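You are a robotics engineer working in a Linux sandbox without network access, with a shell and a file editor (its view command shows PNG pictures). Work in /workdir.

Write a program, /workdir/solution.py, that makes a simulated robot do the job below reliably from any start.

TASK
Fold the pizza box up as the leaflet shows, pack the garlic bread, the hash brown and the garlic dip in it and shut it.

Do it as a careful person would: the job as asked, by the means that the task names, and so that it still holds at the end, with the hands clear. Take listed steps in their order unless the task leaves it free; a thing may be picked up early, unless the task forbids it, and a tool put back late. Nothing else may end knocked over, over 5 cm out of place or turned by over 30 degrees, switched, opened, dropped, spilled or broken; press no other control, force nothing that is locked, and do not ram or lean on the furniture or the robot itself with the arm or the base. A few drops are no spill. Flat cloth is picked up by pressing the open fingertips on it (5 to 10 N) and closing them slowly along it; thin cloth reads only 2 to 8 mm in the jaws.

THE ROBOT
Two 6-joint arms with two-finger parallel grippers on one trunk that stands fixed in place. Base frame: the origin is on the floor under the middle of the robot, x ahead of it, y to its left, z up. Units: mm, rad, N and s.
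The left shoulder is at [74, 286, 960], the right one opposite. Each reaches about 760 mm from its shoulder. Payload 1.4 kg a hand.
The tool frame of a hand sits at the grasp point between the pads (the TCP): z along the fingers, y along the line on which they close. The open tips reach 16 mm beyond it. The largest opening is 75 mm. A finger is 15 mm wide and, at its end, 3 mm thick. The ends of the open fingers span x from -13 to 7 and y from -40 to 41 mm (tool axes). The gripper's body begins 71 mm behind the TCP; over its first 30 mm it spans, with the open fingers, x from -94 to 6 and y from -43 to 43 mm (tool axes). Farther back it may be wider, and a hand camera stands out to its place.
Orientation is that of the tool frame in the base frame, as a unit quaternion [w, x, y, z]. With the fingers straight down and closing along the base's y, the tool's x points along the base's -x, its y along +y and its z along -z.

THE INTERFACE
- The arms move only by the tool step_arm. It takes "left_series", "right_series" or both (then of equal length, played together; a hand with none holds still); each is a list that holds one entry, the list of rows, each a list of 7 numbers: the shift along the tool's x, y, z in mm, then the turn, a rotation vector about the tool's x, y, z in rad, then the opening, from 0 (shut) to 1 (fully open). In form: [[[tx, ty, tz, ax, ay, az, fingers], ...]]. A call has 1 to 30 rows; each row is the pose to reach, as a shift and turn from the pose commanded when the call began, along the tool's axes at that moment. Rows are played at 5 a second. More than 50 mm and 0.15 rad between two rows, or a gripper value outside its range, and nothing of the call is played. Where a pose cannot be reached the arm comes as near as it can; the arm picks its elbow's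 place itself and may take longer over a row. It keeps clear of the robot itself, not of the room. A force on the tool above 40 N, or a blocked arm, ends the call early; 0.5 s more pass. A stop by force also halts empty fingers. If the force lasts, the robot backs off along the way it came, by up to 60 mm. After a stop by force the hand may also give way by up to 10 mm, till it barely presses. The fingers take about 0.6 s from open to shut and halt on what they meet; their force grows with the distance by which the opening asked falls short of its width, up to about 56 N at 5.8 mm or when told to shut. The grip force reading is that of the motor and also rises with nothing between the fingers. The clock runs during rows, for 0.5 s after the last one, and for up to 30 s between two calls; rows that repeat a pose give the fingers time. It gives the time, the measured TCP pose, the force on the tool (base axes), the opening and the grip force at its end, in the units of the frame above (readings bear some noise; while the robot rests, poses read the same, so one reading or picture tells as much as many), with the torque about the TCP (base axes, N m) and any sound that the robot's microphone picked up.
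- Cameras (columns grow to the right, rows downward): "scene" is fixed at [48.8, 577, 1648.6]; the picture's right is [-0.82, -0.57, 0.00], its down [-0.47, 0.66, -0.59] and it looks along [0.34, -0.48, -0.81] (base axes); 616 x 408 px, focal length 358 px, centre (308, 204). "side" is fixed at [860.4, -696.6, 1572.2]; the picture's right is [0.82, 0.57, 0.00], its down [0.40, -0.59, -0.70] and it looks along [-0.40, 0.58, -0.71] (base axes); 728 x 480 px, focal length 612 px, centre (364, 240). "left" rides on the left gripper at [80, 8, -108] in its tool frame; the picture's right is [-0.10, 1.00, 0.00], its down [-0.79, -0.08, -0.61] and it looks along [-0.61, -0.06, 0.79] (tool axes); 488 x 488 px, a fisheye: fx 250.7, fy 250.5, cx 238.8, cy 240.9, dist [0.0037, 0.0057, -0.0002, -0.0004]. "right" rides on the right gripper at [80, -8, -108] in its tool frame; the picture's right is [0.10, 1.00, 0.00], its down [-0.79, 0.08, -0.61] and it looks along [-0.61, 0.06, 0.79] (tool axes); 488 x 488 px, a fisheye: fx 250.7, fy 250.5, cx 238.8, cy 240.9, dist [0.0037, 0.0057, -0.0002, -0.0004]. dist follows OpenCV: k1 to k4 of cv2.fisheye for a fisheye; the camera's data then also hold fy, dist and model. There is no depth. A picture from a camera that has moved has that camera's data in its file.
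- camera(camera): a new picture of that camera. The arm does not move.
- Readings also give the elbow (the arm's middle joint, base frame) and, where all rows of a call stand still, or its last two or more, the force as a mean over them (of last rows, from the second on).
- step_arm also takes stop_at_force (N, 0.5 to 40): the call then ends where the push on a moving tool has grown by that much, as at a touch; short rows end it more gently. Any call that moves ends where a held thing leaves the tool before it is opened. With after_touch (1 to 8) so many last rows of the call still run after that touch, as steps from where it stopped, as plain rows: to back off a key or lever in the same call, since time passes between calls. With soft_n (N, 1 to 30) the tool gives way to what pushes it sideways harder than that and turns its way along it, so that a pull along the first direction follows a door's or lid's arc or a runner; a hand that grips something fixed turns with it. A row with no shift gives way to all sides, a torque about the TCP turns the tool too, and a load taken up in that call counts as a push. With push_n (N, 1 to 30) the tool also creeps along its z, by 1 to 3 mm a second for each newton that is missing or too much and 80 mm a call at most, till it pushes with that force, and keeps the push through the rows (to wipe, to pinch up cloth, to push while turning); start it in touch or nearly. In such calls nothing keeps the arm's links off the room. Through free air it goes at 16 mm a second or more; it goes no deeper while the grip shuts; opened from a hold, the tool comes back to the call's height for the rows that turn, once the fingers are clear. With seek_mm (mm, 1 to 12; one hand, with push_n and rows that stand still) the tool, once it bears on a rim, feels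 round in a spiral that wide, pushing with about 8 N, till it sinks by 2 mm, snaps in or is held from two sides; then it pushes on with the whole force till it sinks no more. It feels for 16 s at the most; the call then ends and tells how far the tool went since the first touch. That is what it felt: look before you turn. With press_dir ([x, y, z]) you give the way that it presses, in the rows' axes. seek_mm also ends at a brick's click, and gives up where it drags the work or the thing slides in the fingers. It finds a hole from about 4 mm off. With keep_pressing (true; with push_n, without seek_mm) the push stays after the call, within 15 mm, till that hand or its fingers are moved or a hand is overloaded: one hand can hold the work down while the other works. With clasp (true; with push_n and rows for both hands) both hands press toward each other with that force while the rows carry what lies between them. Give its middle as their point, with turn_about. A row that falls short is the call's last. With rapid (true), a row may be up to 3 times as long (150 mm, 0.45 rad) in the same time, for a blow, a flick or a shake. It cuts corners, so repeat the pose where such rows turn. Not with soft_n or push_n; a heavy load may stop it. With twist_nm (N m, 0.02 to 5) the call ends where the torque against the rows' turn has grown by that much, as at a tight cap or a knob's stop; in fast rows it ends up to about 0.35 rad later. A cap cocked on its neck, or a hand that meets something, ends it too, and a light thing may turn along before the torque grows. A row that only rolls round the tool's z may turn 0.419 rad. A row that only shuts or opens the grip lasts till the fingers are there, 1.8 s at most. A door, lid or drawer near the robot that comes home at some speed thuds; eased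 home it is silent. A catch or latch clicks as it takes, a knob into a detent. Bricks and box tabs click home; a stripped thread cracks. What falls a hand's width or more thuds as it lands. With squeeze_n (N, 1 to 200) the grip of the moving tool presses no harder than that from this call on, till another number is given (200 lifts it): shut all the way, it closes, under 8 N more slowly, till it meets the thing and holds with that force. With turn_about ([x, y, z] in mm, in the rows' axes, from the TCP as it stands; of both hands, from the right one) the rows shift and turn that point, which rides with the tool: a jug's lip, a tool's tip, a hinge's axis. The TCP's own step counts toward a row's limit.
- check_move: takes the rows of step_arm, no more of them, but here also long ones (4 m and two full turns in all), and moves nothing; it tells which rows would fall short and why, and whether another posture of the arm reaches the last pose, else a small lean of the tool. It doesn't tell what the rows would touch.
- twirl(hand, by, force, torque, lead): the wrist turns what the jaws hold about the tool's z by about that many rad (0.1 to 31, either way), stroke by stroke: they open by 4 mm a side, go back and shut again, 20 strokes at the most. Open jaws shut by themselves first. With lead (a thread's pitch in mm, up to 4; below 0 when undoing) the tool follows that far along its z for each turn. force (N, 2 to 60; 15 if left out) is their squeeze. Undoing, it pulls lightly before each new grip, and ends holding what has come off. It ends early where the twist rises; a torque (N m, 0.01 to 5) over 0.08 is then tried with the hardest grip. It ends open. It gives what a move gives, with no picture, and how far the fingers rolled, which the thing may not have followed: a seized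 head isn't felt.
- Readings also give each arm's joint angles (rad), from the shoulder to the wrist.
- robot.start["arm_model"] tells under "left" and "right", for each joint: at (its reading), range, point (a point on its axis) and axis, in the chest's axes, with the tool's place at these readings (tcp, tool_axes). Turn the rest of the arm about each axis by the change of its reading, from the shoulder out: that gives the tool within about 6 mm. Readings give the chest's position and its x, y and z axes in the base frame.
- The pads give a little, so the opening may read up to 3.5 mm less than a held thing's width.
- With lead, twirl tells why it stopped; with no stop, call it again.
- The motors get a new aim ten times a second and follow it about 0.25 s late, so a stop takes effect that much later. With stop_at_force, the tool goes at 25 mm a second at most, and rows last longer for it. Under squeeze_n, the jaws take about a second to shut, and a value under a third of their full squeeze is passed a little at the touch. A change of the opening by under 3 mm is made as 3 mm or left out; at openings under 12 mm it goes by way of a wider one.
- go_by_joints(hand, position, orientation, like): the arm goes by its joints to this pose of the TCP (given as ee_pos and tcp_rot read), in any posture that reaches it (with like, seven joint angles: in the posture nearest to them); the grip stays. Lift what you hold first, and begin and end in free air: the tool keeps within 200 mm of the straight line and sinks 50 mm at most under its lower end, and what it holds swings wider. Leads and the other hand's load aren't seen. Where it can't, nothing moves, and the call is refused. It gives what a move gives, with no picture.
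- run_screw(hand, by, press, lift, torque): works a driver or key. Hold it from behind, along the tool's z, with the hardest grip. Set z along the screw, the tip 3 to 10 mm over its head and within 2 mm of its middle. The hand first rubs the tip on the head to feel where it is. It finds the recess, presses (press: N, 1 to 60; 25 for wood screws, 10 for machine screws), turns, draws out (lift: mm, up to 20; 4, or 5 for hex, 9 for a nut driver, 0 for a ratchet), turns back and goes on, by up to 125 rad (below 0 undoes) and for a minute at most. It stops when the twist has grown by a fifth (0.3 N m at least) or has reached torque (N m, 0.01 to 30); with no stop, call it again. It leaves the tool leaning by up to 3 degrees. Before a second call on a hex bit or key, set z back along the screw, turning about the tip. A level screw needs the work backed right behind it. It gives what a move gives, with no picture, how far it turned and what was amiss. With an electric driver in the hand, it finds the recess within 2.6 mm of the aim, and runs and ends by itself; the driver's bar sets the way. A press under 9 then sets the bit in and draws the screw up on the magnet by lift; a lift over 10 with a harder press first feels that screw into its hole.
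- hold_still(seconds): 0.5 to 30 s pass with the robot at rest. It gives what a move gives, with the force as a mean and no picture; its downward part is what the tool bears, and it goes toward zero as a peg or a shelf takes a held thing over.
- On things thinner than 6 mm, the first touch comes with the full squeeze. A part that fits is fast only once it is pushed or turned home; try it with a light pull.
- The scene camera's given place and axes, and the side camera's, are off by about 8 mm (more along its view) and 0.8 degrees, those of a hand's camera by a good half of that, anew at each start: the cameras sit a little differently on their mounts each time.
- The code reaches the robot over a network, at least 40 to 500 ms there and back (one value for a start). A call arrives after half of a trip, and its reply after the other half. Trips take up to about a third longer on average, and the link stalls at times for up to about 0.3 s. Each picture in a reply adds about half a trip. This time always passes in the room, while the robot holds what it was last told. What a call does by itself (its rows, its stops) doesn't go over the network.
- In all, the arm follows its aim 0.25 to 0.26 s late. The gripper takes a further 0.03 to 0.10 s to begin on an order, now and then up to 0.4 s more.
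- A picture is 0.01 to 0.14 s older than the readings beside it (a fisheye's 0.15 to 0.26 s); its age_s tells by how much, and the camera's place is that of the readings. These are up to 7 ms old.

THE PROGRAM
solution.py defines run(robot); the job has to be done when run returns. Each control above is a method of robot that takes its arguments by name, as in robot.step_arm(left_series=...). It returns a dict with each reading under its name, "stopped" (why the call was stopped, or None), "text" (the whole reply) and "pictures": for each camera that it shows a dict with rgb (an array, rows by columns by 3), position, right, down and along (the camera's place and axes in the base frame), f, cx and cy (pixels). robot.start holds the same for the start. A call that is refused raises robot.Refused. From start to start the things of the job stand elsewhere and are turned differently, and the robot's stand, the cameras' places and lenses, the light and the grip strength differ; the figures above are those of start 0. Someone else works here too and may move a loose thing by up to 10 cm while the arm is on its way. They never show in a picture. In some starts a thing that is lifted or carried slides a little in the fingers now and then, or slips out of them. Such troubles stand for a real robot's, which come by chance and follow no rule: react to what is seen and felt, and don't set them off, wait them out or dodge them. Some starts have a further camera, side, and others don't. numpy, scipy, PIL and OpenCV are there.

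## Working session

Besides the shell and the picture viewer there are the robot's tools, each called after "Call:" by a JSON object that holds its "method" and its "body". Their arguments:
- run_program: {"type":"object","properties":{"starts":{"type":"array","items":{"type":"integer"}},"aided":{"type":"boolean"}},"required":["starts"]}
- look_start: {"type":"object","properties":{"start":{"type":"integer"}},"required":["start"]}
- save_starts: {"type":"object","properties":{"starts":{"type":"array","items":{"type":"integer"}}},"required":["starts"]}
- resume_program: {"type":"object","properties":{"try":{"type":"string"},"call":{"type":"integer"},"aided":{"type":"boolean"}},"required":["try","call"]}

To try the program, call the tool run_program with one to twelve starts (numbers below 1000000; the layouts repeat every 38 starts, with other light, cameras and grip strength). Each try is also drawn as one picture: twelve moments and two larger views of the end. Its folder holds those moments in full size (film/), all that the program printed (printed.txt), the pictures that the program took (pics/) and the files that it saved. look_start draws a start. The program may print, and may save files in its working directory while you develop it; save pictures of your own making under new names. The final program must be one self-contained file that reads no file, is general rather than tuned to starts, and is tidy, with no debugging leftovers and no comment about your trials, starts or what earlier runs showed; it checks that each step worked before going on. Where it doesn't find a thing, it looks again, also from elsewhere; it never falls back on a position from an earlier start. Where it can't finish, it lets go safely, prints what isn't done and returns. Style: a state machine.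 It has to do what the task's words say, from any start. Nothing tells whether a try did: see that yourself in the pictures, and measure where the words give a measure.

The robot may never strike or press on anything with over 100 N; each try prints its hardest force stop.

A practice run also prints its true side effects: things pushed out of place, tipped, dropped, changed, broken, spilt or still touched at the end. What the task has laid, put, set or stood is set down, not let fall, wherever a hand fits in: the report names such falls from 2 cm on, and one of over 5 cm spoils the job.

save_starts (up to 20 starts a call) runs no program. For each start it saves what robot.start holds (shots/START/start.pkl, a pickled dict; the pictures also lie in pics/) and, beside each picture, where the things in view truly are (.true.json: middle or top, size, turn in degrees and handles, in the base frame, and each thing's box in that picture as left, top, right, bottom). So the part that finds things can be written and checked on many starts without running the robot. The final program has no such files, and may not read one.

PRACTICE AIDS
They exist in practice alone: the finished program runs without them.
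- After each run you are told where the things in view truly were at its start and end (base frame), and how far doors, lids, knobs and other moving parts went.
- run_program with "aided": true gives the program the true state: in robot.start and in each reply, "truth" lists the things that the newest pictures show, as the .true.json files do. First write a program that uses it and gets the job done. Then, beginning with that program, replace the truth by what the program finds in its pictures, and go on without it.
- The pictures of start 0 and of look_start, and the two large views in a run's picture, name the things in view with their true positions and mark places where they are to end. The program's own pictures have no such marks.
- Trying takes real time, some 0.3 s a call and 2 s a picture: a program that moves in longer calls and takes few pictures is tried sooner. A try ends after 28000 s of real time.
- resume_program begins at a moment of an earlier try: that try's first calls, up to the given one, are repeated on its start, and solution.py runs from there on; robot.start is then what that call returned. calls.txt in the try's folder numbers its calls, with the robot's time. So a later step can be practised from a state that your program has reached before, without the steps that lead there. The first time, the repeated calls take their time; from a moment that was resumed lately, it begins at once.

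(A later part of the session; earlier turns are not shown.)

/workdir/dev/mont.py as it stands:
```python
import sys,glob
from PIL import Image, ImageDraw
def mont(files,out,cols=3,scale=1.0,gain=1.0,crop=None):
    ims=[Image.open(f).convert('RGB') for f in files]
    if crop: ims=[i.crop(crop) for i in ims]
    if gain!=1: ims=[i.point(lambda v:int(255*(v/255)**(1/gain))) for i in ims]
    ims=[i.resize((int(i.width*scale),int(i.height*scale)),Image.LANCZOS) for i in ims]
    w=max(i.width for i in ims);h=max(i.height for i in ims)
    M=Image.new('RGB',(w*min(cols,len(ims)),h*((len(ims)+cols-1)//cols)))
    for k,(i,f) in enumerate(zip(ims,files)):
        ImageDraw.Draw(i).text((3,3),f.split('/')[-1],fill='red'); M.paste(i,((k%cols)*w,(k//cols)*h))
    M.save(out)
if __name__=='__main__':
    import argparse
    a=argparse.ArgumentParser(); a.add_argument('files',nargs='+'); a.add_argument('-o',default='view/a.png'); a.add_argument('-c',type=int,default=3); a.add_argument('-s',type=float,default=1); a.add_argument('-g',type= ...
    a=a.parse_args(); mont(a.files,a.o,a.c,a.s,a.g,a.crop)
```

```bash
cd /workdir && cat src/j_*.py
```

```text
# --------------------------------------------------------------------------
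# Steps in general, and moving the box
# --------------------------------------------------------------------------

class Moved(Failed):
    """A thing is no longer where the plan had it."""


SHIFTS = [(math.hypot(x / 30, y / 40, yaw / 9), at(x, y, yaw))
          for x in range(-80, 101, 20) for y in range(-90, 121, 30) for yaw in range(-24, 25, 8)]
FRONT_PARTS = ('front', 'top', 'inner', 'front ear-', 'front ear+')
ONE_CARD, ROLLED = (1.0, 5.0), (6.0, 12.0)        # what the jaws read on a wall, and on the finished front wall
RIM = np.array([0, -102.0, 52.0])        # the middle of the finished front wall's top


def choices(**ranges):
    """All combinations of the values, which are given as {value: cost}, each with its summed cost."""
    return [(sum(costs[value] for costs, value in zip(ranges.values(), values)), dict(zip(ranges, values)))
            for values in itertools.product(*ranges.values())]


EITHER_WAY = {1: 0, -1: 0}        # the side on which the hand has its camera


class Step:
    """A state of the job.

    It can be done in several ways, its `options`.  `moments` tells how one would go with the box at some
    place, so that a way with room is picked, if need be with the box near its `station`; `act` goes that way.
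    """

    hand, station, touching, attempts = 'left', None, (), 5
    options = choices()
    spot = (0, 0, 0)        # where on the box the step's work shows

    def __init__(self, hands):
        self.hands, self.belief, self.room = hands, hands.belief, hands.room
        self.before, self.after = {}, {}

    def angle(self, name):
        return self.belief.folds[name]

    def folds(self, changes):
        return {**self.belief.folds, **changes}

    def moment(self, tool, width, box, folds=None, bears=None, hand=None, touching=None):
        return Moment(hand or self.hand, tool, width, box, folds or self.belief.folds,
                      self.touching if touching is None else touching, bears, self.hands.grip is not None)

    def obstacles(self):
        return self.room.cloud

    def suits(self, place):
        """Whether the step makes sense at all with the box at this place."""
        return True

    def mover(self, place):
        if self.hands.grip is not None:
            return Carry(self.hands, place)
        return (Slide if self.angle('inner') > 75 and self.angle('front') > 82 else Drag)(self.hands, place)

    def choose(self, moving=None):
        """The best option for its cost, and the place that it needs the box at, if that is worth `moving` it."""
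        here, cloud = self.belief.place(), self.obstacles()
        places = [(0, None)] + [(moving + cost, self.station + shift) for cost, shift in (SHIFTS if moving else [])]
        pairs = [(far + cost, k, option) for k, (far, _) in enumerate(places) for cost, option in self.options]
        best, choice, reachable = -np.inf, None, {0: self.suits(here)}
        for cost, k, option in sorted(pairs, key=lambda pair: pair[0]):
            if AMPLE - cost <= best:
                break
            place, floor = places[k][1], max(LEAST if moving else 0, best + cost)
            if reachable.get(k, True):
                margin = self.hands.margin(self.moments(place if k else here, **option), floor, cloud)
                if margin > floor and k not in reachable:
                    reachable[k] = self.mover(place).choose() is not None
                if margin > floor and reachable[k]:
                    best, choice = margin - cost, (option, place)
        return choice

    def prepare(self):
        for moving in (4, 8, 16, None) if self.station is not None else (None,):
            choice = self.choose(moving)
            if choice is None:
                raise Failed('there is no room for the hands')
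            option, place = choice
            if place is None:
                return option
            self.mover(place).run()

    def run(self):
        self.before, self.after = {}, {}
        option = self.prepare()
        self.hands.park(OTHER[self.hand])
        self.act(**option)

    def approach(self, tool, opening, hand=None):
        """Brings a hand near, and from there takes a last look at the box."""
        hand, planned = hand or self.hand, self.belief.box()
        self.hands.travel(hand, tool, opening)
        if not (self.hands.look(hand) or self.hands.look('scene')):
            raise Failed('the box is not seen where it was')
        if (np.array(gap(planned, self.belief.box())) > [15, 0.09]).any():
            raise Moved('the box has moved')

    def begin(self, outcome):
        """From here on the folds may be anywhere between what they were and this outcome."""
        self.before, self.after = {name: self.angle(name) for name in outcome}, outcome

    def review(self, place, doubt=6.0, guesses=()):
        """Looks how the step has left the box: at this place with the folds it aimed at, or as in the guesses."""
        self.belief.expect_box(place)
        self.belief.expect_folds(self.after, doubt)
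        if not self.hands.look(self.hand, guesses):
            self.hands.inspect(self.hand, self.spot, guesses)

    def recover(self):
        """After a failure: frees the hands, and sees what has become of the box."""
        free = HANDS[::-1] if self.hands.grip is None else ['right']
        for hand in free:
            self.hands.let_go(hand)
        self.hands.park(OTHER[free[-1]])
        self.belief.expect_box(self.belief.place() * (1 if self.hands.grip is not None else at(1, 1, 1)))
        for name in self.after:
            a, b = self.before[name], self.after[name]
            self.belief.expect_folds({name: (a + b) / 2}, max(6.0, abs(a - b) / 6))
        guesses = [self.before, self.after] if self.after else []
        if self.angle('back') > 15:        # a raised lid is most of what shows, and is easily pushed
            self.belief.expect_folds({name: self.angle(name) for name in ('back', 'lid')}, 6.0)
            guesses += [{'back': self.angle('back') + off} for off in (-10, 10)]
        self.hands.inspect(free[-1], self.spot, guesses)


class Drag(Step):
    """Slides the box over the table under the open fingertips, which press on its floor."""

    BULGES = {0: 0, -30: 1, -60: 2}
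    options = choices(spot={(0, 0, CARD): 0, (-40, 20, CARD): 1, (-55, 55, CARD): 2},
                      spin={0: 0, -35: 1, 35: 1}, tilt={0: 0, 20: 2}, bulge=BULGES)

    def __init__(self, hands, goal):
        super().__init__(hands)
        self.goal = goal
        if np.linalg.norm((goal - self.belief.place())[:2]) < 25:        # the box turns along only while it slides
            self.options = [(cost + 3 * (option['bulge'] == 0), option) for cost, option in self.options]

    def way(self, place, bulge):
        """The box's poses on a way that bulges toward the robot."""
        return [placed(mix(place, self.goal, k) + at(bulge * min(1, 5 * k, 4 - 4 * k))) for k in np.linspace(0, 1, 6)]

    def course(self, place, spot, spin, tilt, bulge):
        return at_tip(spot, turn(Z, spin) @ turn(Y, -tilt) @ tool_axes(-Z, -X)), self.way(place, bulge)

    def moments(self, place, **option):
        grip, boxes = self.course(place, **option)
        return ([self.moment(box @ grip, OPEN, box, bears=apply(box, option['spot'])) for box in boxes] +
                [self.moment(raised(box @ grip, 80), OPEN, box) for box in boxes[::5]])

    def act(self, **option):
        grip, boxes = self.course(self.belief.place(), **option)
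        self.approach(raised(boxes[0] @ grip, 70), OPEN)
        grip, boxes = self.course(self.belief.place(), **option)
        start, end = boxes[0] @ grip, boxes[-1] @ grip
        ways = [(b @ grip - a @ grip)[:3, 3] for a, b in zip(boxes, boxes[1:])]
        slide = [Stop(box @ grip, push=-10 * Z + 3.5 * way / max(np.linalg.norm(way), 2), pace=20)
                 for box, way in zip(boxes[1:], ways)]
        self.hands.trace(self.hand, [Stop(raised(start, 8), pace=30), Stop(start, push=-10 * Z, rows=2), *slide,
                                     *slide[-1:] * 2, Stop(end, push=-8 * Z), Stop(raised(end, 80), rows=2),
                                     Stop(raised(end, 80))])
        self.review(self.goal)


class Slide(Drag):
    """Slides the finished tray over the table by its front wall."""

    touching = FRONT_PARTS
    options = choices(u={0: 0, 50: 1, -50: 1}, flip=EITHER_WAY, lean={0: 0, 20: 1}, bulge=Drag.BULGES)

    def course(self, place, u, flip, lean, bulge):
        axes = tool_axes([flip * sind(lean), 0, -cosd(lean)], -flip * X)
        return at_tip([u, RIM[1] - 1, RIM[2] - 22], axes), self.way(place, bulge)

    def moments(self, place, **option):
        grip, boxes = self.course(place, **option)
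        return ([self.moment(box @ grip, ROLLED[1], box) for box in boxes] +
                [self.moment(backed(box @ grip, back), 36, box) for box in boxes[::5] for back in (0, 66)])

    def act(self, **option):
        hands = self.hands
        self.approach(backed(self.belief.box() @ self.course(self.belief.place(), **option)[0], 60), 36)
        grip, boxes = self.course(self.belief.place(), **option)
        start, end = boxes[0] @ grip, boxes[-1] @ grip
        hands.trace(self.hand, [Stop(start, pace=25), Stop(start), Stop(start, 0)], squeeze_n=25)
        hands.expect_width(self.hand, *ROLLED, 'front wall')
        slide = [Stop(raised(box @ grip, 3), pace=20) for box in boxes[1:]]
        hands.trace(self.hand, [*slide, Stop(end), *leave(end, 36, 66)])
        self.review(self.goal)


def pinch(spot, inward, flip):
    """The tool on a flat panel: a fingertip on each face at `spot`, pointing `inward`."""
    inward = unit([*inward, 0])
    return at_tip([*spot, CARD / 2], tool_axes(inward, flip * np.cross(Z, inward)))


def wall_grip(angle, v, depth, flip):
    """The tool, in the box's frame, pinching the near side wall `depth` mm from its crease."""
    return panel_pose('side-', {'side-': angle}) @ pinch((-SIDE_U - depth, v), (1, 0), flip)


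def take_wall(step, v, depth, flip):
    """The left hand pinches the near side wall.  Gives its grip."""
    grip = wall_grip(np.clip(step.angle('side-'), 84, 90), v, depth, flip)
    step.approach(backed(step.belief.box() @ grip, 80 - depth), 36, 'left')
    tool = step.belief.box() @ grip
    step.hands.trace('left', [Stop(tool, pace=25), Stop(tool), Stop(tool, 0)], squeeze_n=200)
    step.hands.expect_width('left', *ONE_CARD, 'side wall')
    return grip


def leave(tool, opening=36, distance=60):
    return [Stop(tool), Stop(tool, opening), Stop(backed(tool, distance)), Stop(backed(tool, distance))]


class TakeBox(Step):
    """The left hand takes the tray by its near side."""

    station, touching = at(380, 170, -15), ('side-',)
    GRIP = 20, 14, -1

    def done(self):
        return self.hands.grip is not None

    def moments(self, place):
        box = placed(place)
        tool = box @ wall_grip(90, *self.GRIP)
        return [self.moment(tool, 36, box), self.moment(backed(tool, 66), 36, box)]

    def act(self):
        self.hands.grip = take_wall(self, *self.GRIP)


class Carry(Step):
    """Swings the held box round on its front edge.  Half way, where the lid points away, it is `near` the robot."""

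    touching = tuple(PANELS)
    options = choices(near={x: abs(x - 330) / 40 for x in range(290, 471, 20)}, aside={0: 0, 60: 2, 120: 4, -60: 3})

    def __init__(self, hands, goal):
        super().__init__(hands)
        self.goal = goal

    def course(self, start, near, aside):
        count = max(4, math.ceil(abs(self.goal[2] - start[2]) / 12))
        places = [mix(start, self.goal, share) for share in shares(count)]
        for k, place in enumerate(places[:-1]):
            away = max(0, -sind(place[2])) * min(1, (k + 1) / 3, (count - k - 1) / 3)
            place[:2] += away * np.array([near - place[0], aside])
            place[3] = min(20, start[3] + 7 * (k + 1), self.goal[3] + 7 * (count - k - 1))
        return [placed(place) for place in places]

    def moments(self, place, **option):
        return [self.moment(box @ self.hands.grip, CARD, box, bears=apply(box, [0, FRONT_V, 0]))
                for box in self.course(place, **option)[::-1]]

    def act(self, **option):
        hands = self.hands
        stops = [Stop(box @ hands.grip) for box in self.course(self.belief.place(), **option)]
        try:
            hands.trace('left', stops + [Stop(stops[-1].tool, push=-Z, rows=3)])
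        finally:
            self.belief.expect_box(place_of(hands.tool('left') @ inverse(hands.grip)))
            if not ONE_CARD[0] < hands.width('left') < ONE_CARD[1]:
                hands.grip = None
        if hands.grip is None:
            raise Failed('the box has slipped from the left hand')


class PutBox(Step):
    """Swings the box back, sets it down and lets go."""

    station, touching, spot = at(365, 145, -15), ('side-',), (0, 280, 60)

    def done(self):
        return self.hands.grip is None

    def moments(self, place):
        box = placed(place * at(1, 1, 1))
        return [self.moment(backed(box @ self.hands.grip, 66), 36, box)._replace(held=False)]

    def suits(self, place):
        return abs(place[3]) < 5 and place[2] > -60

    def release(self):
        if not self.done():
            self.hands.trace('left', leave(placed(self.belief.place() * at(1, 1, 1)) @ self.hands.grip, distance=66))
            self.hands.grip = None

    def act(self):
        self.release()
        self.review(self.belief.place() * at(1, 1, 1))


# --------------------------------------------------------------------------
# Bending creases
# --------------------------------------------------------------------------

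KEEPS = 0.59        # the share of a bend that stays when it has been held for some seconds
Scene = namedtuple('Scene', 'place folds')


def scenes_through(keys, degrees):
    """Scenes after the first key and through the others, in which no fold changes by more than so many degrees."""
    for a, b in zip(keys, keys[1:]):
        for share in shares(max(abs(b.folds[name] - a.folds[name]) for name in a.folds) / degrees):
            folds = {name: mix(a.folds[name], b.folds[name], share) for name in a.folds}
            yield Scene(mix(a.place, b.place, share), folds)


class Bend(Step):
    """Pinches a panel, bends a crease well past its place, holds it till it has set, and eases it back.

    `course` gives the grip on the flat `panel` and the scenes passed, of which the last but one is the farthest.
    """

    lying = 'floor'        # the panel that stays on the table
    opening, leaving, hover, squeeze, widths, setting = 40, 36, 60, 200, ONE_CARD, 5
    press, lift = 0, 0        # meanwhile the box is pressed on the table (N), or eased off it to slide (mm)

    def scene(self, place, changes):
        return Scene(place, self.folds(changes))

    def box(self, scene):
        return placed(scene.place) @ inverse(panel_pose(self.lying, scene.folds))

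    def tool(self, scene, grip):
        return self.box(scene) @ panel_pose(self.panel, scene.folds) @ grip

    def bearing(self, box):
        return None

    def pressure(self, box):
        return self.press

    def stop(self, scene, grip):
        tool, bears = self.tool(scene, grip), self.bearing(self.box(scene))
        return Stop(raised(tool, self.lift), push=-self.pressure(self.box(scene)) * Z,
                    tip=TIP if bears is None else apply(inverse(tool), bears))

    def entry(self, place, grip, first):
        """The open hand round the panel as it stands, turned as in the first scene."""
        tip = apply(placed(place) @ panel_pose(self.panel, self.belief.folds) @ grip, TIP)
        return at_tip(tip, self.tool(first, grip)[:3, :3])

    def take(self, entry, first):
        self.hands.trace(self.hand, [Stop(entry, pace=25), Stop(entry), Stop(first, self.widths[1] + 15, rows=2),
                                     Stop(first, 0, rows=2)], squeeze_n=self.squeeze)

    def leave(self, tool):
        return leave(tool, self.leaving, self.hover)

    def moments(self, place, **option):
        grip, keys = self.course(place, **option)
        entry, box, last = self.entry(place, grip, keys[0]), placed(place), keys[-1]
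        moments = [self.moment(tool, self.opening, box) for tool in (entry, backed(entry, self.hover))]
        for scene in [keys[0], *scenes_through(keys, 25)][::-1]:
            box = self.box(scene)
            moments.append(self.moment(self.tool(scene, grip), self.widths[1], box, scene.folds, self.bearing(box)))
        away = self.leave(self.tool(last, grip))[-1].tool
        return moments + [self.moment(away, self.leaving, self.box(last), last.folds)]

    def grasp(self, **option):
        for near in (False, True):
            grip, keys = self.course(self.belief.place(), **option)
            entry = self.entry(self.belief.place(), grip, keys[0])
            if not near:
                self.approach(backed(entry, self.hover), self.opening)
        self.take(entry, self.tool(keys[0], grip))
        return grip, keys

    def act(self, **option):
        hands, hand = self.hands, self.hand
        grip, keys = self.grasp(**option)
        hands.expect_width(hand, *self.widths, self.panel)
        self.begin(self.outcome(keys))
        up = [self.stop(scene, grip) for scene in scenes_through(keys[:-1], 7)]
        hands.trace(hand, up + up[-1:] * 2)
        hands.wait(self.setting)
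        self.belief.expect_box(keys[-2].place)
        hands.expect_width(hand, *self.widths, self.panel)
        down = [self.stop(scene, grip) for scene in scenes_through(keys[-2:], 7)]
        hands.trace(hand, down + self.leave(self.tool(keys[-1], grip)))
        self.review(keys[-1].place)
```

```bash
cd /workdir && cat src/l_*.py | head -220; dev/lg 083_3103 - 2>&1 | tail -40 | cut -c1-200
```

```text
# --------------------------------------------------------------------------
# The lid, the food, and shutting the box
# --------------------------------------------------------------------------

class RaiseBack(Bend):
    """The tray is tipped over onto its back wall while the lid lies on the table, which leaves the lid raised."""

    panel, lying, station, touching, spot = 'floor', 'back', at(370, 185, -15), tuple(PANELS), (0, 150, 0)
    opening, widths, press = 36, ROLLED, 2
    options = choices(top={88: 0, 84: 2, 80: 4, 72: 8}, u={50: 0, 0: 1}, lean={25: 0, 12: 1},
                      slide=slides((30, -215, 15), (30, -165, 15), (60, -215, 15), (0, -215, 15), (60, -165, 25)))

    def done(self):
        return self.angle('back') > 15

    def course(self, place, top, u, lean, slide):
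        flat = self.scene(place, {'back': 0.0})
        return (at_tip([u, -103.2, 23], tool_axes([sind(lean), 0, -cosd(lean)], -X)),
                [flat, self.scene(place + at(*slide), {'back': top}), flat])

    def outcome(self, keys):
        return {'back': 0.34 * keys[1].folds['back'], 'lid': 0.0, 'top': 82.0, 'inner': 97.0}        # the rim may skew

    def review(self, place):
        """The lid shows only from above.  Its own crease bends too, where the back wall has rubbed on the ears."""
        super().review(place)
        self.belief.expect_folds({name: self.after[name] for name in ('back', 'lid')}, 6.0)
        self.hands.inspect(self.hand, self.spot, [{'back': 26.0, 'lid': 10.0}, {'back': 18.0, 'lid': 4.0}])


class FoldWing(Bend):
    """The left hand holds the box with its lid toward the right hand, which turns a wing up from the lid's end."""

    hand, touching = 'right', ('back', 'lid', 'flap', 'wing-', 'wing+')
    opening, leaving, hover, setting = 50, 24, 75, 10
    options = choices(top={157: 0, 153: 4}, slant={10: 0, 20: 2})

    def __init__(self, hands, end):
        super().__init__(hands)
        self.panel, self.sign = 'wing' + end, SIGNS[end]
        self.spot = self.sign * 60, 280, 60

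    @property
    def station(self):
        """Tilted so that the lid has the slope which the right hand can meet."""
        tilt = np.clip(55 - self.angle('back') - self.angle('lid'), 8, 25)
        return at(400, 215, -213, tilt) if self.sign < 0 else at(415, 215, -197, tilt)

    def done(self):
        return self.angle(self.panel) > 84

    def run(self):
        if self.hands.grip is None:
            raise Failed('the box is not held')
        super().run()

    def course(self, place, top, slant):
        grip = pinch((self.sign * (WING_U + 27), 331), (-self.sign * sind(slant), -cosd(slant)), -self.sign)
        return grip, [self.scene(place, {self.panel: angle}) for angle in (self.angle(self.panel), top, 0.6 * top)]

    def outcome(self, keys):
        return {self.panel: 0.586 * keys[1].folds[self.panel], 'lid': self.angle('lid') + 1}


class FoldFlap(Bend):
    """The flap is left a little short of square, so that it will wedge against the front wall."""

    panel, station, touching, spot = 'flap', at(365, 145, -15), FoldWing.touching, (0, 320, 100)
    opening, leaving, setting = 56, 40, 6
    options = choices(slant={50: 0, 70: 0, 90: 0}, u={0: 0, -40: 1}, flip=EITHER_WAY, first={20: 0, 0: 0},
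                      lower={0: 0, 8: 2, 16: 5})

    def done(self):
        return self.angle('flap') > 68 or self.angle('back') + self.angle('lid') > 164

    def course(self, place, slant, u, flip, first, lower):
        back = self.angle('back')
        steps = (back, max(first, self.angle('flap'))), (back - lower, 132), (back, KEEPS * 132)
        return (pinch((u, FLAP_V + 16), (cosd(slant), -sind(slant)), flip),
                [self.scene(place, {'back': wall, 'flap': flap}) for wall, flap in steps])

    def outcome(self, keys):
        return {'flap': 78.0, 'back': self.angle('back'), 'lid': self.angle('lid')}


class Shut(Step):
    """The left hand pushes the lid over.  The right holds the rim at a slant, and the flap slides in on its finger."""

    station, touching, spot = at(365, 145, -15), tuple(PANELS), (0, -40, 50)
    options = choices(flip={-1: 0, 1: 3}, lean={24: 0, 12: 1, 0: 2})
    #          the lid's fold, how far from its crease it is pushed, the fingers' slope
    LOWERING = [(22, 162, 48), (30, 153, 50), (38, 144, 52), (46, 135, 54), (54, 126, 56), (62, 118, 58), (70, 110, 60)]
    SHUT = {'back': 88.0, 'lid': 93.0, 'flap': 86.0, 'back ear-': 89.0, 'back ear+': 89.0}
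    AJAR = {**SHUT, 'lid': 84.0}
    SPRUNG = [{'back': back, 'lid': lid, 'flap': 76.0}
              for back, lid in ((30.0, 0.0), (42.0, 27.0), (48.0, 44.0), (70.0, 57.0), (88.0, 60.0))]

    def done(self):
        return self.angle('back') + self.angle('lid') > 176

    def ajar(self):
        return self.angle('back') + self.angle('lid') > 164

    @staticmethod
    def pusher(box, lean, back, lid, far, slope, force=2.0):
        """The shut fingers on the outside of the lid."""
        panel = box @ panel_pose('lid', {'back': back, 'lid': lid})
        axes = box[:3, :3] @ tool_axes(turn(Y, -lean) @ [0, -cosd(slope), -sind(slope)], -X)
        off, rest = max(0, slope - back - lid + 9), FLAP_V - LID_V - far + 1.5
        tip = apply(panel, [-35, LID_V + far + rest * (1 - cosd(off)), -2.5 - rest * sind(off)])
        return Stop(at_tip(tip, axes), 0, force * panel[:3, 2])

    @staticmethod
    def guide(box, flip):
        return box @ at_tip([0, -101.3, 41.3], tool_axes([0, sind(30), -cosd(30)], flip * X))

    def course(self):
        """A lid that is already bent is first pushed near its crease, or its wings would catch on the ears."""
        back, lid = self.angle('back'), self.angle('lid')
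        pushes = np.array([(186, 68), (170, 48)] if back + lid < 72 else [(30, min(48, back + lid - 40)), (30, 48)])
        rising = [(mix(back, 88, k), mix(lid, max(lid, 16), k), *mix(*pushes, k)) for k in np.linspace(0, 1, 7)]
        return rising + rising[-1:] + [(90, *stage) for stage in self.LOWERING if stage[0] > lid]

    def moments(self, place, flip, lean):
        box = placed(place)
        moments = [self.moment(self.pusher(box, lean, back, lid, *more).tool, 0, box,
                               self.folds({'back': back, 'lid': lid}))
                   for back, lid, *more in self.course()[::2] + [(90, 90, 106, 60)]]
        if self.ajar():
            return moments[-1:]
        return moments + [self.moment(pose(25 * box[:3, 1]) @ moments[0].tool, 0, box)] + [
            self.moment(backed(self.guide(box, flip), back), 36, box, None, apply(box, RIM), 'right', FRONT_PARTS)
            for back in (0, 60, 100)]

    def lower(self, flip, lean):
        """Brings the lid down till the flap is behind the front wall."""
        hands, right = self.hands, partial(self.hands.trace, 'right', gripping=False)
        self.approach(backed(self.guide(self.belief.box(), flip), 60), 36, 'right')
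        box = self.belief.box()
        guide = self.guide(box, flip)
        right([Stop(guide, pace=20), Stop(guide), Stop(guide, 24, rows=2), Stop(guide, 0)], squeeze_n=14)
        hands.expect_width('right', 10.5, 21, 'rim')
        right([Stop(guide, push=1.5 * box[:3, 1] - 7 * Z, rows=3)])
        stages = self.course() + [(90, lid, 106, 60, 3) for lid in (73, 76, 78, 80, 82, 84, 84, 84)]
        stops = [self.pusher(box, lean, *stage) for stage in stages]
        hands.travel('left', pose(25 * box[:3, 1]) @ stops[0].tool, 0)
        self.begin(self.SHUT)
        hands.trace('left', stops, gripping=False)
        loose = pose(-2 * box[:3, 1]) @ hands.tool('right')
        right([Stop(loose, rows=2), Stop(loose, hands.width('right') + 7, rows=2), Stop(backed(loose, 25), rows=2),
               Stop(backed(loose, 100), 36)])

    def act(self, flip, lean):
        hands, ajar = self.hands, self.ajar()
        hands.park('left')
        if ajar:
            self.approach(raised(self.pusher(self.belief.box(), lean, 90, 90, 106, 60).tool, 70), 0)
            self.begin(self.SHUT)
        else:
            self.lower(flip, lean)
        stops = [self.pusher(self.belief.box(), lean, 90, lid, 106, 60, force)
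                 for lid, force in ((87, 4), (90, 5), (90, 10), (90, 10))]
        hands.trace('left', stops, gripping=False)
        hands.wait(20 if ajar else 6)
        pressing = stops[-1].tool
        hands.trace('left', [Stop(raised(pressing, 25), rows=2), Stop(raised(pressing, 90))], gripping=False)
        hands.park('left')
        self.check([] if ajar else [hands.picture('right')])
        if not self.done():
            raise Failed('the lid has not stayed shut')

    def shows_food(self, picture):
        view = self.hands.view(picture)
        return any(find_food(view, FOODS[name], TABLE + CARD, (self.belief.box() @ where)[:2, 3], 24)[1] > 0.4
                   for name, where in self.room.packed.items())

    def check(self, pictures=()):
        """The right hand looks at the lid from the front, where that cannot meet it.  If food shows, it is open."""
        hands = self.hands
        self.belief.expect_box(self.belief.place())
        for picture in itertools.chain(pictures, hands.tour('right', apply(self.belief.box(), [0, -190, 0]))):
            guesses = self.SPRUNG if self.shows_food(picture) else [self.SHUT, self.AJAR, *self.SPRUNG]
            self.belief.expect_folds(guesses[0], 5.0)
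            if hands.recognise(picture, guesses[1:]):
                return
        raise Failed('the lid is not to be seen')

    def recover(self):
        if self.after:
            for hand in HANDS[::-1]:
                self.hands.let_go(hand)
            self.hands.park('left')
            self.check()
        else:
            super().recover()


class Align(Shut):
    """Brings the empty box to where it can be shut."""

    ready = False

    def done(self):
        return self.ready

    def act(self, **option):
        self.ready = True


class Pack(Step):
    """Sets a food down at a free slot in the box.  One that has slipped in is taken up again, if it can be."""

    hand, attempts, settled = 'right', 8, False
    SLOTS = list(itertools.product(range(-63, 64, 9), repeat=2))
    DETOURS = [0 * X] + [far * turn(Z, angle) @ X for far in (70, 130) for angle in range(0, 360, 30)]

    def __init__(self, hands, name):
        super().__init__(hands)
   -> s-=90 s+=90 fe-=90 fe+=90 be-=87 be+=85 front=89 top=95 inner=84 back=28 lid=-3 box 388 224 -212 8
== fold the first wing #2 @236 t=575
   plan FoldWing 157 10  m10
   look @239 right NO 0.18 28 [-5.4 -9.6 -0.9]
   look @240 scene NO 0.33 82 [-5.4 -9.6 -0.9]
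   FAIL the box is not seen where it was | s-=90 s+=90 fe-=90 fe+=90 be-=87 be+=85 front=89 top=95 inner=84 back=28 lid=-3 box 388 224 -212 8
   look @244 right NO 0.28 53 [-5.4 -9.6 -0.9]
   look @245 scene NO 0.32 78 [-5.4 -9.6 -0.9]
   -> s-=90 s+=90 fe-=90 fe+=90 be-=87 be+=85 front=89 top=95 inner=84 back=28 lid=-3 box 388 224 -212 8
== fold the first wing #3 @245 t=597
   plan FoldWing 157 10  m10
   look @248 right NO 0.17 26 [-5.4 -9.6 -0.9]
   look @249 scene NO 0.28 69 [-5.4 -9.6 -0.9]
   FAIL the box is not seen where it was | s-=90 s+=90 fe-=90 fe+=90 be-=87 be+=85 front=89 top=95 inner=84 back=28 lid=-3 box 388 224 -212 8
   look @253 right NO 0.29 56 [-5.4 -9.6 -0.9]
   look @254 scene NO 0.33 83 [-5.4 -9.6 -0.9]
   -> s-=90 s+=90 fe-=90 fe+=90 be-=87 be+=85 front=89 top=95 inner=84 back=28 lid=-3 box 388 224 -212 8
== fold the first wing #4 @254 t=618
   plan FoldWing 157 10  m10
   look @257 right NO 0.23 33 [-5.4 -9.6 -0.9]
   look @258 scene NO 0.27 66 [-5.4 -9.6 -0.9]
   FAIL the box is not seen where it was | s-=90 s+=90 fe-=90 fe+=90 be-=87 be+=85 front=89 top=95 inner=84 back=28 lid=-3 box 388 224 -212 8
   look @262 right NO 0.25 48 [-5.4 -9.6 -0.9]
   look @263 scene NO 0.31 77 [-5.4 -9.6 -0.9]
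   -> s-=90 s+=90 fe-=90 fe+=90 be-=87 be+=85 front=89 top=95 inner=84 back=28 lid=-3 box 388 224 -212 8
== fold the first wing #5 @263 t=642
   plan FoldWing 157 10  m10
   look @266 right NO 0.19 28 [-5.4 -9.6 -0.9]
   look @267 scene NO 0.32 78 [-5.4 -9.6 -0.9]
   FAIL the box is not seen where it was | s-=90 s+=90 fe-=90 fe+=90 be-=87 be+=85 front=89 top=95 inner=85 back=28 lid=-3 box 388 224 -212 8
   look @271 right NO 0.32 61 [-5.4 -9.6 -0.9]
   look @272 scene NO 0.30 75 [-5.4 -9.6 -0.9]
   -> s-=90 s+=90 fe-=90 fe+=90 be-=87 be+=85 front=89 top=94 inner=85 back=28 lid=-3 box 388 224 -212 8
== fold the first wing #6 @272 t=667
== put the box down #1 @273 t=681
   plan PutBox at [365. 145. -15.   0.] m10
   plan Carry 370 0  m10
   FAIL the left arm stopped: stopped in row 5 (left hand): force at 44 N  | s-=90 s+=90 fe-=90 fe+=90 be-=87 be+=85 front=89 top=94 inner=85 back=28 lid=-3 box 388 156 -22 3
   -> s-=90 s+=90 fe-=90 fe+=90 be-=87 be+=85 front=89 top=94 inner=85 back=28 lid=-3 box 381 158 -22 1
END t=702 s-=90 s+=90 fe-=90 fe+=90 be-=87 be+=85 front=89 top=94 inner=85 back=28 lid=-2 box 380 158 -22 0 [ 200.4 -164.9   20. ] [ 241.5 -245.4   19. ] [ 303.7 -303.3   24. ]
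```

```bash
cd /workdir && cat src/e_*.py; cat src/m_*.py | sed -n 1,400p | tail -130; ls runs/083_start3103*/pics | tail -30
```

```text
# --------------------------------------------------------------------------
# What is known: the box's place and folds, and the errors of arms and cameras
# --------------------------------------------------------------------------

TABLE = 740.0
NO_LOAD = np.zeros(6)


def at(x=0.0, y=0.0, yaw=0.0, tilt=0.0, roll=0.0, rise=0.0):
    """A place of the box, in mm and degrees.  With a tilt, it stands on its front edge."""
    return np.array([x, y, yaw, tilt, roll, rise], float)


def placed(place):
    x, y, yaw, tilt, roll, rise = place
    return pose([x, y, TABLE + rise + (CARD / 2 - FRONT_V) * sind(tilt)], turn(Z, yaw) @ turn(X, tilt) @ turn(Y, roll))


def place_of(box):
    """The inverse of `placed`, with the yaw between -270 and 90."""
    yaw, tilt, roll = Rotation.from_matrix(box[:3, :3]).as_euler('ZXY', degrees=True)
    place = at(*box[:2, 3], (yaw + 270) % 360 - 270, tilt, roll)
    return place + at(rise=box[2, 3] - placed(place)[2, 3])


class Belief:
    """A Kalman filter.  The table's top is the reference; all else is measured against the box on it."""

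    ARM = [8, 8, 8, 1, 1, 1.5, 1, 1, 2.5, 2.5, 2.5]        # the foot's shift and tilt, the joints' offsets
    MOUNT = [5, 5, 5, 0.3, 0.3, 0.3]
    FIXED = [10, 10, 14, 0.8, 0.8, 0.8]
    SPREADS = {'box': [0] * 6, 'left arm': ARM, 'right arm': ARM, 'left': MOUNT, 'right': MOUNT,
               'scene': FIXED, 'side': FIXED}
    NOISE = np.diag(np.square([0.6, 0.6, 0.6, 0.12, 0.12, 0.12]))

    def __init__(self, chains):
        self.chains = chains
        ends = np.cumsum([len(spread) for spread in self.SPREADS.values()])
        self.parts = {name: slice(end - len(spread), end) for (name, spread), end in zip(self.SPREADS.items(), ends)}
        self.state = np.zeros(ends[-1])
        self.covariance = np.diag(np.concatenate(list(self.SPREADS.values())) ** 2)
        self.folds = dict.fromkeys(list(PANELS)[1:], 0.0)
        self.doubts = dict.fromkeys(self.folds, 0.2)

    def part(self, name, state=None):
        return (self.state if state is None else state)[self.parts[name]]

    def reset(self, name, values, covariance):
        part = self.parts[name]
        self.state[part] = values
        self.covariance[part, :] = self.covariance[:, part] = 0
        self.covariance[part, part] = covariance

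    def loosen(self, name, spread):
        part = self.parts[name]
        self.covariance[part, part] += np.diag(np.square(spread, dtype=float))

    def expect_box(self, place, spread=8.0):
        lifted = np.any(place[3:])
        self.reset('box', place, np.diag(np.square([spread, spread, spread / 4, *[2.0 * lifted] * 3])))

    def expect_folds(self, folds, doubt=5.0):
        self.folds = {**self.folds, **folds}
        self.doubts.update(dict.fromkeys(folds, doubt))

    def place(self):
        return self.part('box').copy()

    def box(self, state=None):
        return placed(self.part('box', state))

    def foot(self, hand, state=None):
        errors = self.part(hand + ' arm', state)
        return shifted(np.eye(4), np.r_[errors[:5], 0], self.chains[hand].points[0])

    def joint_errors(self, hand, angles, load, state=None):
        sag = GEAR_GIVE * sum(self.chains[hand].torques(angles, load))
        return np.radians(self.part(hand + ' arm', state)[5:]) + sag

    def truly(self, hand, angles, load=NO_LOAD, state=None):
        """The pose that takes what is read at these joint angles to where it truly is."""
        chain = self.chains[hand]
        bent = chain.forward(angles + self.joint_errors(hand, angles, load, state))
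        return self.foot(hand, state) @ bent @ inverse(chain.forward(angles))

    def order(self, hand, tool, push=NO_LOAD):
        """The pose to command, so that the tool is truly at `tool` while it exerts the load `push`."""
        chain = self.chains[hand]
        angles = chain.solve([inverse(self.foot(hand)) @ tool])[0]
        give = chain.torques(angles, push)[1] / MOTOR_STIFFNESS
        return chain.forward(angles - self.joint_errors(hand, angles, -push) + give)

    def slack(self, hand, tool):
        chain = self.chains[hand]
        return chain.slack(chain.solve([inverse(self.foot(hand)) @ tool])[0] - np.radians(self.part(hand + ' arm')[5:]))

    def camera(self, picture, state=None):
        """Where the camera truly was."""
        eye = remounted(picture.eye, self.part(picture.camera, state))
        if picture.camera in HANDS:
            eye = self.truly(picture.camera, picture.angles, state=state) @ eye
        return eye

    def slopes(self, measure, names):
        now = measure(self.state)
        slopes = np.zeros((len(now), len(self.state)))
        for name in names:
            for k in range(self.parts[name].start, self.parts[name].stop):
                slopes[:, k] = (measure(self.state + 0.01 * np.eye(len(self.state))[k]) - now) / 0.01
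        return slopes

    def fit(self, picture, folds):
        """Fits the box to a picture, beginning at these folds; `accept` then takes the result over."""
        def eye(state=None):
            return inverse(self.box(state)) @ self.camera(picture, state)

        guess = eye()
        slopes = self.slopes(lambda state: shift_between(guess, eye(state), guess[:3, 3]),
                             ['box', picture.camera] + [picture.camera + ' arm'] * (picture.camera in HANDS))
        spread = slopes @ self.covariance @ slopes.T + self.NOISE
        picture.card_warmth = card_warmth(picture, guess, folds)
        fit = Fit(picture, guess, spread, folds, self.doubts)
        gain = self.covariance @ slopes.T @ np.linalg.inv(spread)
        fit.outcome = (self.state + gain @ fit.change[:6],
                       self.covariance - gain @ (spread - fit.covariance[:6, :6]) @ gain.T)
        return fit

    def accept(self, fit):
        self.state, covariance = fit.outcome
        self.covariance = (covariance + covariance.T) / 2
        self.folds = fit.folds
        self.doubts = {name: max(doubt, np.clip(abs(self.folds[name]) / 4, 0.2, 2.0))
                       for name, doubt in fit.doubts.items()}

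    def supposing(self, place):
        """A copy that takes the box to be elsewhere."""
        other = copy.deepcopy(self)
        other.expect_box(place)
        return other

    def measure(self, hand, spot):
        """Gives the pictures that were taken on the way."""
        pictures, seen = [], 0
        for picture in self.hands.tour(hand, apply(self.belief.box(), spot)):
            if hand not in self.hands.mounted:
                self.hands.fit_mount(picture)
            seen += self.hands.recognise(picture)
            pictures.append(picture)
        if seen < 2:
            raise Failed(f'the {hand} hand does not see the blank')
        return pictures

    def run(self):
        hands, room = self.hands, self.room
        pictures = [hands.picture(camera) for camera in (*HANDS, *hands.fixed)]
        for picture in pictures[:2]:
            hands.fit_mount(picture)
        if not self.find_blank(pictures):
            hands.park(*HANDS)
            if not self.find_blank([hands.picture(camera) for camera in ('left', *hands.fixed)]):
                raise Failed('the blank cannot be found')
        pictures = pictures[:1] + self.measure('left', (0, 0, 0))
        ahead = [*hands.tour('left', np.array([330, 250, TABLE]), [(260, 0, 65, 0)])]
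        hands.park(*HANDS)
        fixed = [hands.picture(camera) for camera in hands.fixed]
        for picture in fixed:
            hands.recognise(picture)
        place, score = find_leaflet([hands.view(picture) for picture in ahead + fixed])
        room.leaflet = placed(at(*place)) if score > 0.45 else None
        pictures += fixed + [hands.picture(hand) for hand in HANDS]
        room.edge = find_table_edge([hands.view(picture) for picture in pictures], self.belief.place()[0] - 120)[0]
        room.update()
        self.measure('right', (-20, -170, 0))
        locate_foods(hands, list(FOODS))
        spots = np.array([where[:2, 3] for where in room.foods.values()])
        row = np.linalg.svd(spots - spots.mean(0))[2][0]
        room.board = placed(at(*spots.mean(0), math.degrees(math.atan2(row[1], row[0]))))
        room.update()
        self.finished = True

    def recover(self):
        self.hands.park(*HANDS)


class Job:
    """The state machine.  A state is left for the next once its step is seen to be done; where the step fails,
    the hands are freed and the machine goes on from the state that is named for that, or from the same."""

    def __init__(self, robot):
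        self.robot, self.hands = robot, Hands(robot)
        table = [
            # state, its step, and the state after a failure
            ('survey', Survey),
            ('lift the near ear', partial(LiftEar, end='-')),
            ('start the near side', partial(StartSide, end='-'), 'lift the near ear'),
            ('lift the far ear', partial(LiftEar, end='+')),
            ('start the far side', partial(StartSide, end='+'), 'lift the far ear'),
            ('fold the far side', partial(FoldSide, end='+'), 'lift the far ear'),
            ('fold the near side', partial(FoldSide, end='-'), 'lift the near ear'),
            ('fold the far front ear', partial(FoldEar, name='front ear+')),
            ('fold the near front ear', partial(FoldEar, name='front ear-')),
            ('fold the far back ear', partial(FoldEar, name='back ear+')),
            ('fold the near back ear', partial(FoldEar, name='back ear-')),
            ('raise the front wall', RaiseFront),
            ('crease the rim', CreaseRim, 'raise the front wall'),
            ('roll the front wall over', RollFront, 'fold the far side'),
            ('press the tabs home', PressRim, 'roll the front wall over'),
            ('raise the back wall', RaiseBack),
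            ('press the rim level', PressRim),
            ('take the box up', TakeBox),
            ('fold the first wing', partial(FoldWing, end='-'), 'take the box up'),
            ('fold the second wing', partial(FoldWing, end='+'), 'take the box up'),
            ('put the box down', PutBox),
            ('fold the flap', FoldFlap),
            ('set the box ready', Align),
            *((f'pack the {name}', partial(Pack, name=name)) for name in FOODS),
            ('shut the lid', Shut, 'fold the flap'),
        ]
        self.states = [state for state, *_ in table]
        self.steps = {state: step(self.hands) for state, step, *_ in table}
        self.after_success = dict(zip(self.states, self.states[1:] + [None]))
        self.after_failure = {state: (*back, state)[0] for state, _, *back in table}
        self.attempts = Counter()

    def advance(self, state):
        """Works at a state once, and gives the next."""
        step = self.steps[state]
        if step.done():
            return self.after_success[state]
        if self.attempts[state] >= step.attempts:
            raise Failed(f'cannot {state}')
        try:
            self.attempts[state] += 1
            step.run()
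        except Moved as trouble:
            print(f'{state}: {trouble}')
            self.attempts[state] -= 0.7
        except (Failed, self.robot.Refused) as trouble:
            print(f'{state}: {trouble}')
            self.recover(step)
            return self.after_failure[state]
        return state

    def recover(self, step):
        for _ in range(2):
            with contextlib.suppress(Failed, self.robot.Refused):
                return step.recover()
        return step.recover()

    def run(self):
        state = self.states[0]
        try:
            while state is not None:
                state = self.advance(state)
            print('The box is folded, packed and shut.')
        except (Failed, self.robot.Refused) as trouble:
            print(f'Giving up: {trouble}.  Not done: ' + ', '.join(self.states[self.states.index(state):]) + '.')
        self.withdraw()

    def withdraw(self):
        park, state = self.hands.park, 'put the box down'
        for move in (partial(park, 'right'), partial(self.advance, state), self.steps[state].release,
                     partial(park, 'left')):
            with contextlib.suppress(Failed, self.robot.Refused):
                move()


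def run(robot):
    Job(robot).run()
287_scene.json
287_scene.png
290_right.json
290_right.png
291_scene.json
291_scene.png
295_right.json
295_right.png
296_scene.json
296_scene.png
299_right.json
299_right.png
300_scene.json
300_scene.png
304_right.json
304_right.png
305_scene.json
305_scene.png
308_right.json
308_right.png
309_scene.json
309_scene.png
313_right.json
313_right.png
314_scene.json
314_scene.png
319_scene.json
319_scene.png
323_scene.json
323_scene.png
```

```bash
cd /workdir && cat dev/t_back.py | head -50; cat dev/snap.py | head -40; cat dev/calls.py | head -40; ls -d runs/078_start1067*; ls runs/083_start3103*/pics | grep -E "^2(2[0-9]|3[0-9]).*png"
```

```text
exec(open('/workdir/dev/lib.py').read())
def looks(run):
    d=f'/workdir/runs/{run}'; D=pickle.load(open(d+'/log.pkl','rb'))
    chains={k:Chain(D['model'][k],np.array([0,0,960.])) for k in HANDS}
    fs=sorted(glob.glob(d+'/pics/*.png'))
    cams=[e for e in D['log'] if e['name']=='camera']
    fs=[f for f in fs if not os.path.basename(f).startswith('000')]
    assert len(fs)==len(cams),(len(fs),len(cams))
    byn={e['n']:f for e,f in zip(cams,fs)}; st={e['n']:e['state'] for e in cams}
    for L in D['looks']:
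        if L['n'] not in byn or L['camera'] not in byn[L['n']]: continue
        def make(L=L):
            p=load(byn[L['n']]); p.camera=L['camera']; p.angles=L['angles']; p.usable=np.unpackbits(L['usable'])[:p.usable.size].reshape(p.usable.shape)
            b=Belief(chains); b.state=L['state'].copy(); b.covariance=L['cov'].astype(float); b.folds=dict(L['folds']); b.doubts=dict(L['doubts'])
            h=Hands.__new__(Hands); h.belief=b; h.grip=np.eye(4) if L['held'] else None
            return h,p
        yield st[L['n']],L,make
if __name__=='__main__':
  for run in sys.argv[1:]:
    for st,L,make in looks(run):
        if st in('fold the first wing','fold the flap') :
            out=[]
            for db,dl in((-12,6),(12,-6)):
              for wide in(0,1):
                h,p=make(); b=h.belief; f={'back':b.folds['back']+db,'lid':b.folds['lid']+dl}; b.expect_folds(f,6 if wide else 2)
                ok=h.recognise(p,[{'back':f['back']+o} for o in(-10,10)] if wide else ())
                out.append('%s %3.0f %3.0f'%('ok' if ok else 'NO',b.folds['back']-L['true']['back'],b.folds['lid']-L['true']['lid']))
            print(run[-3:],L['n'],st[9:],L['camera'],'%.2f'%L['share'],' | '.join(out))
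exec(open('/workdir/dev/lib.py').read())
def load_job(run,n):
    D=pickle.load(open(glob.glob(f'/workdir/runs/{run[:3]}_start{run[4:]}')[0]+'/log.pkl','rb')); d=pickle.loads(D['snaps'][n])
    def init(h,robot):
        vars(h).update(d['hands']); h.robot=robot; h.reply=d['reply']; h.chains={k:Chain(d['model'][k],np.array([0,0,960.])) for k in HANDS}
        h.belief=Belief(h.chains); vars(h.belief).update(d['belief']); h.room=Room(); vars(h.room).update(d['room']); h.room.update()
    Hands.__init__=init; job=Job(None); return job,job.steps[d['state']],D
def why(step,place,option):
    M=step.moments(place,**option); h=step.hands
    return [(m.hand[0],round(100*h.belief.slack(m.hand,m.tool)),round(clearance(h.chains[m.hand],m.tool,m.width,np.vstack([step.obstacles(),box_cloud(m.box,m.folds,m.touching)]))),round(min(99,h.room.box_margin(m.box,m.folds,m.held))),*([round(m.bears[0]-h.room.edge-6)] if m.bears is not None else [])) for m in M]
import sys,pickle,glob,numpy as np
np.set_printoptions(suppress=True,precision=1,linewidth=200)
r,s=sys.argv[1].split('_'); a,b=int(sys.argv[2]),int(sys.argv[3])
f=(glob.glob(f'/workdir/runs/{r}_start{s}/log.pkl') or glob.glob(f'/workdir/runs/{r}*/log.pkl'))[0]
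TN={'left side':'s-','right side':'s+','left front ear':'fe-','right front ear':'fe+','left back ear':'be-','right back ear':'be+','front wall':'front','wall top':'top','inner wall':'inner','back wall':'back','lid':'lid','lid flap':'flap','left lid wing':'w-','right lid wing':'w+'}
names=sys.argv[4].split(',') if len(sys.argv)>4 else list(TN.values())
for e in pickle.load(open(f,'rb'))['log']:
    if a<=e['n']<=b:
        kw,R,T=e['kw'],e['reply'],e['true']; h='left' if 'left_series' in kw else 'right' if 'right_series' in kw else None
        s=' '.join('%s=%.0f'%(v,T['pizza box '+k]['now']) for k,v in TN.items() if v in names and 'pizza box '+k in T)
        B=T.get('pizza box'); s+=' box %.0f %.0f %.0f %.1f %.0f'%(*B['centre'],B['yaw'],B['tilt']) if B else ''
        print(e['n'],'t%.0f'%R.get('t',0),e['name'],kw.get('camera',''),*((h,len(kw[h+'_series'][0]),np.array(R[h+'_ee_pos']).round(),'w%.1f'%R[h+'_gripper_width'],np.array(R[h+'_force'])) if h else ()),s,'STOP' if R.get('stopped') else '')
runs/078_start1067
220_right.png
228_right.png
233_left.png
239_left.png
```

```bash
cd /workdir && R=$(ls -d runs/083_start3103*) && python3 dev/mont.py $R/pics/230_right.png $R/pics/231_scene.png -o view/m.png -c 2 2>&1 | tail -3; cat src/f_*.py
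```

```text
    fp = builtins.open(filename, "rb")
FileNotFoundError: [Errno 2] No such file or directory: 'runs/083_start3103/pics/230_right.png'


# --------------------------------------------------------------------------
# Moving the arms
# --------------------------------------------------------------------------

OTHER = {'left': 'right', 'right': 'left'}


class Failed(Exception):
    """A step did not work."""


def at_tip(point, axes, tip=TIP):
    """The tool pose with these axes whose fingertip is at the point."""
    return pose(np.asarray(point, float) - axes @ tip, axes)


class Stop:
    """A true tool pose on a hand's way.

    The joints are soft, so the command leads by as much as makes the point `tip` exert the force `push`.
    The way there takes `rows` rows or more, of `pace` mm at most; it is straight, or a `swing` of the joints.
    """

    def __init__(self, tool, opening=None, push=(0, 0, 0), tip=TIP, rows=1, pace=46, swing=False):
        self.tool, self.opening, self.push, self.tip = tool, opening, np.asarray(push, float), tip
        self.rows, self.pace, self.swing = rows, pace, swing


def read_pose(reply, hand):
    w, x, y, z = reply[hand + '_tcp_rot']
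    return pose(reply[hand + '_ee_pos'], Rotation.from_quat([x, y, z, w]).as_matrix())


class Body:
    """The robot, moved in true places by way of the belief."""

    def __init__(self, robot):
        self.robot, self.reply = robot, robot.start
        start = robot.start
        self.chains = {hand: Chain(start['arm_model'][hand], np.array(start['chest position'])) for hand in HANDS}
        self.belief = Belief(self.chains)
        self.commands = {hand: read_pose(start, hand) for hand in HANDS}
        self.openings = {hand: start[hand + '_gripper_width'] for hand in HANDS}
        self.barred = {hand: [] for hand in HANDS}        # poses that an arm has refused to reach
        self.clicks, self.at_rest = 0, True

    def angles(self, hand):
        return np.array(self.reply[hand + '_joint angles'])[JOINTS]

    def width(self, hand):
        return self.reply[hand + '_gripper_width']

    def load(self, hand):
        return np.r_[self.reply[hand + '_force'], self.reply[hand + '_moment']]

    def tool(self, hand):
        return self.belief.truly(hand, self.angles(hand), self.load(hand)) @ read_pose(self.reply, hand)

    def note(self, reply):
        self.reply = reply
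        self.clicks += reply['text'].count('click')

    def wait(self, seconds):
        self.note(self.robot.hold_still(seconds=seconds))
        self.at_rest = True

    def play(self, hand, commands, openings, gripping=True, **options):
        """Sends commanded poses, one a row.  Unless `gripping`, it is no fault if the jaws lose touch."""
        self.at_rest, other = False, OTHER[hand]
        while commands:
            steps = [inverse(self.commands[hand]) @ command for command in commands[:30]]
            rows = [[*step[:3, 3].tolist(), *rotation_vector(step[:3, :3]).tolist(), float(np.clip(width / OPEN, 0, 1))]
                    for step, width in zip(steps, openings)]
            self.note(self.robot.step_arm(**{hand + '_series': [rows]}, **options))
            short = [line for line in self.reply['text'].split('\n') if 'out of reach' in line]
            trouble = self.reply['stopped'] or ''.join(short)
            row = re.search(r'row (\d+)', trouble)
            done = int(row.group(1)) if row else len(rows)
            reached, self.openings[hand], kept = commands[done - 1], openings[done - 1], self.commands[other]
            self.commands[hand] = read_pose(self.reply, hand) if trouble else reached
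            commands, openings = commands[done:], openings[done:]
            if self.reply['stopped']:        # the other arm then stays where it is, too
                self.commands[other] = read_pose(self.reply, other)
            if short:
                self.barred[hand].append(reached)
            if trouble and (gripping or 'held thing left' not in trouble):
                raise Failed(f'the {hand} arm stopped: {trouble}')
            if trouble:
                self.play(other, [blend(self.commands[other], kept, k) for k in shares(3)], [self.openings[other]] * 3)
                commands = [blend(self.commands[hand], reached, share) for share in shares(3)] + commands
                openings = [self.openings[hand]] * 3 + openings

    def trace(self, hand, stops, **options):
        """Goes from one Stop to the next."""
        chain, commands, openings = self.chains[hand], [self.commands[hand]], [self.openings[hand]]
        for stop in stops:
            load = np.r_[stop.push, np.cross(stop.tool[:3, :3] @ stop.tip, stop.push) / 1000]
            start, goal = commands[-1], self.belief.order(hand, stop.tool, load)
            way = chain.sweep(start, goal) if stop.swing else lambda share: blend(start, goal, share)
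            fine = [way(share) for share in np.linspace(0, 1, 7)]
            longest = (np.array([gap(a, b) for a, b in zip(fine, fine[1:])]) / [stop.pace, 0.135]).max()
            count = max(stop.rows, math.ceil(6 * longest))
            commands += [way(share) for share in shares(count)]
            openings += [openings[-1] if stop.opening is None else stop.opening] * count
        self.play(hand, commands[1:], openings[1:], **options)

    def expect_width(self, hand, low, high, what):
        if not low < self.width(hand) < high:
            raise Failed(f'the {hand} hand does not hold the {what} (opening {self.width(hand):.0f} mm)')
```

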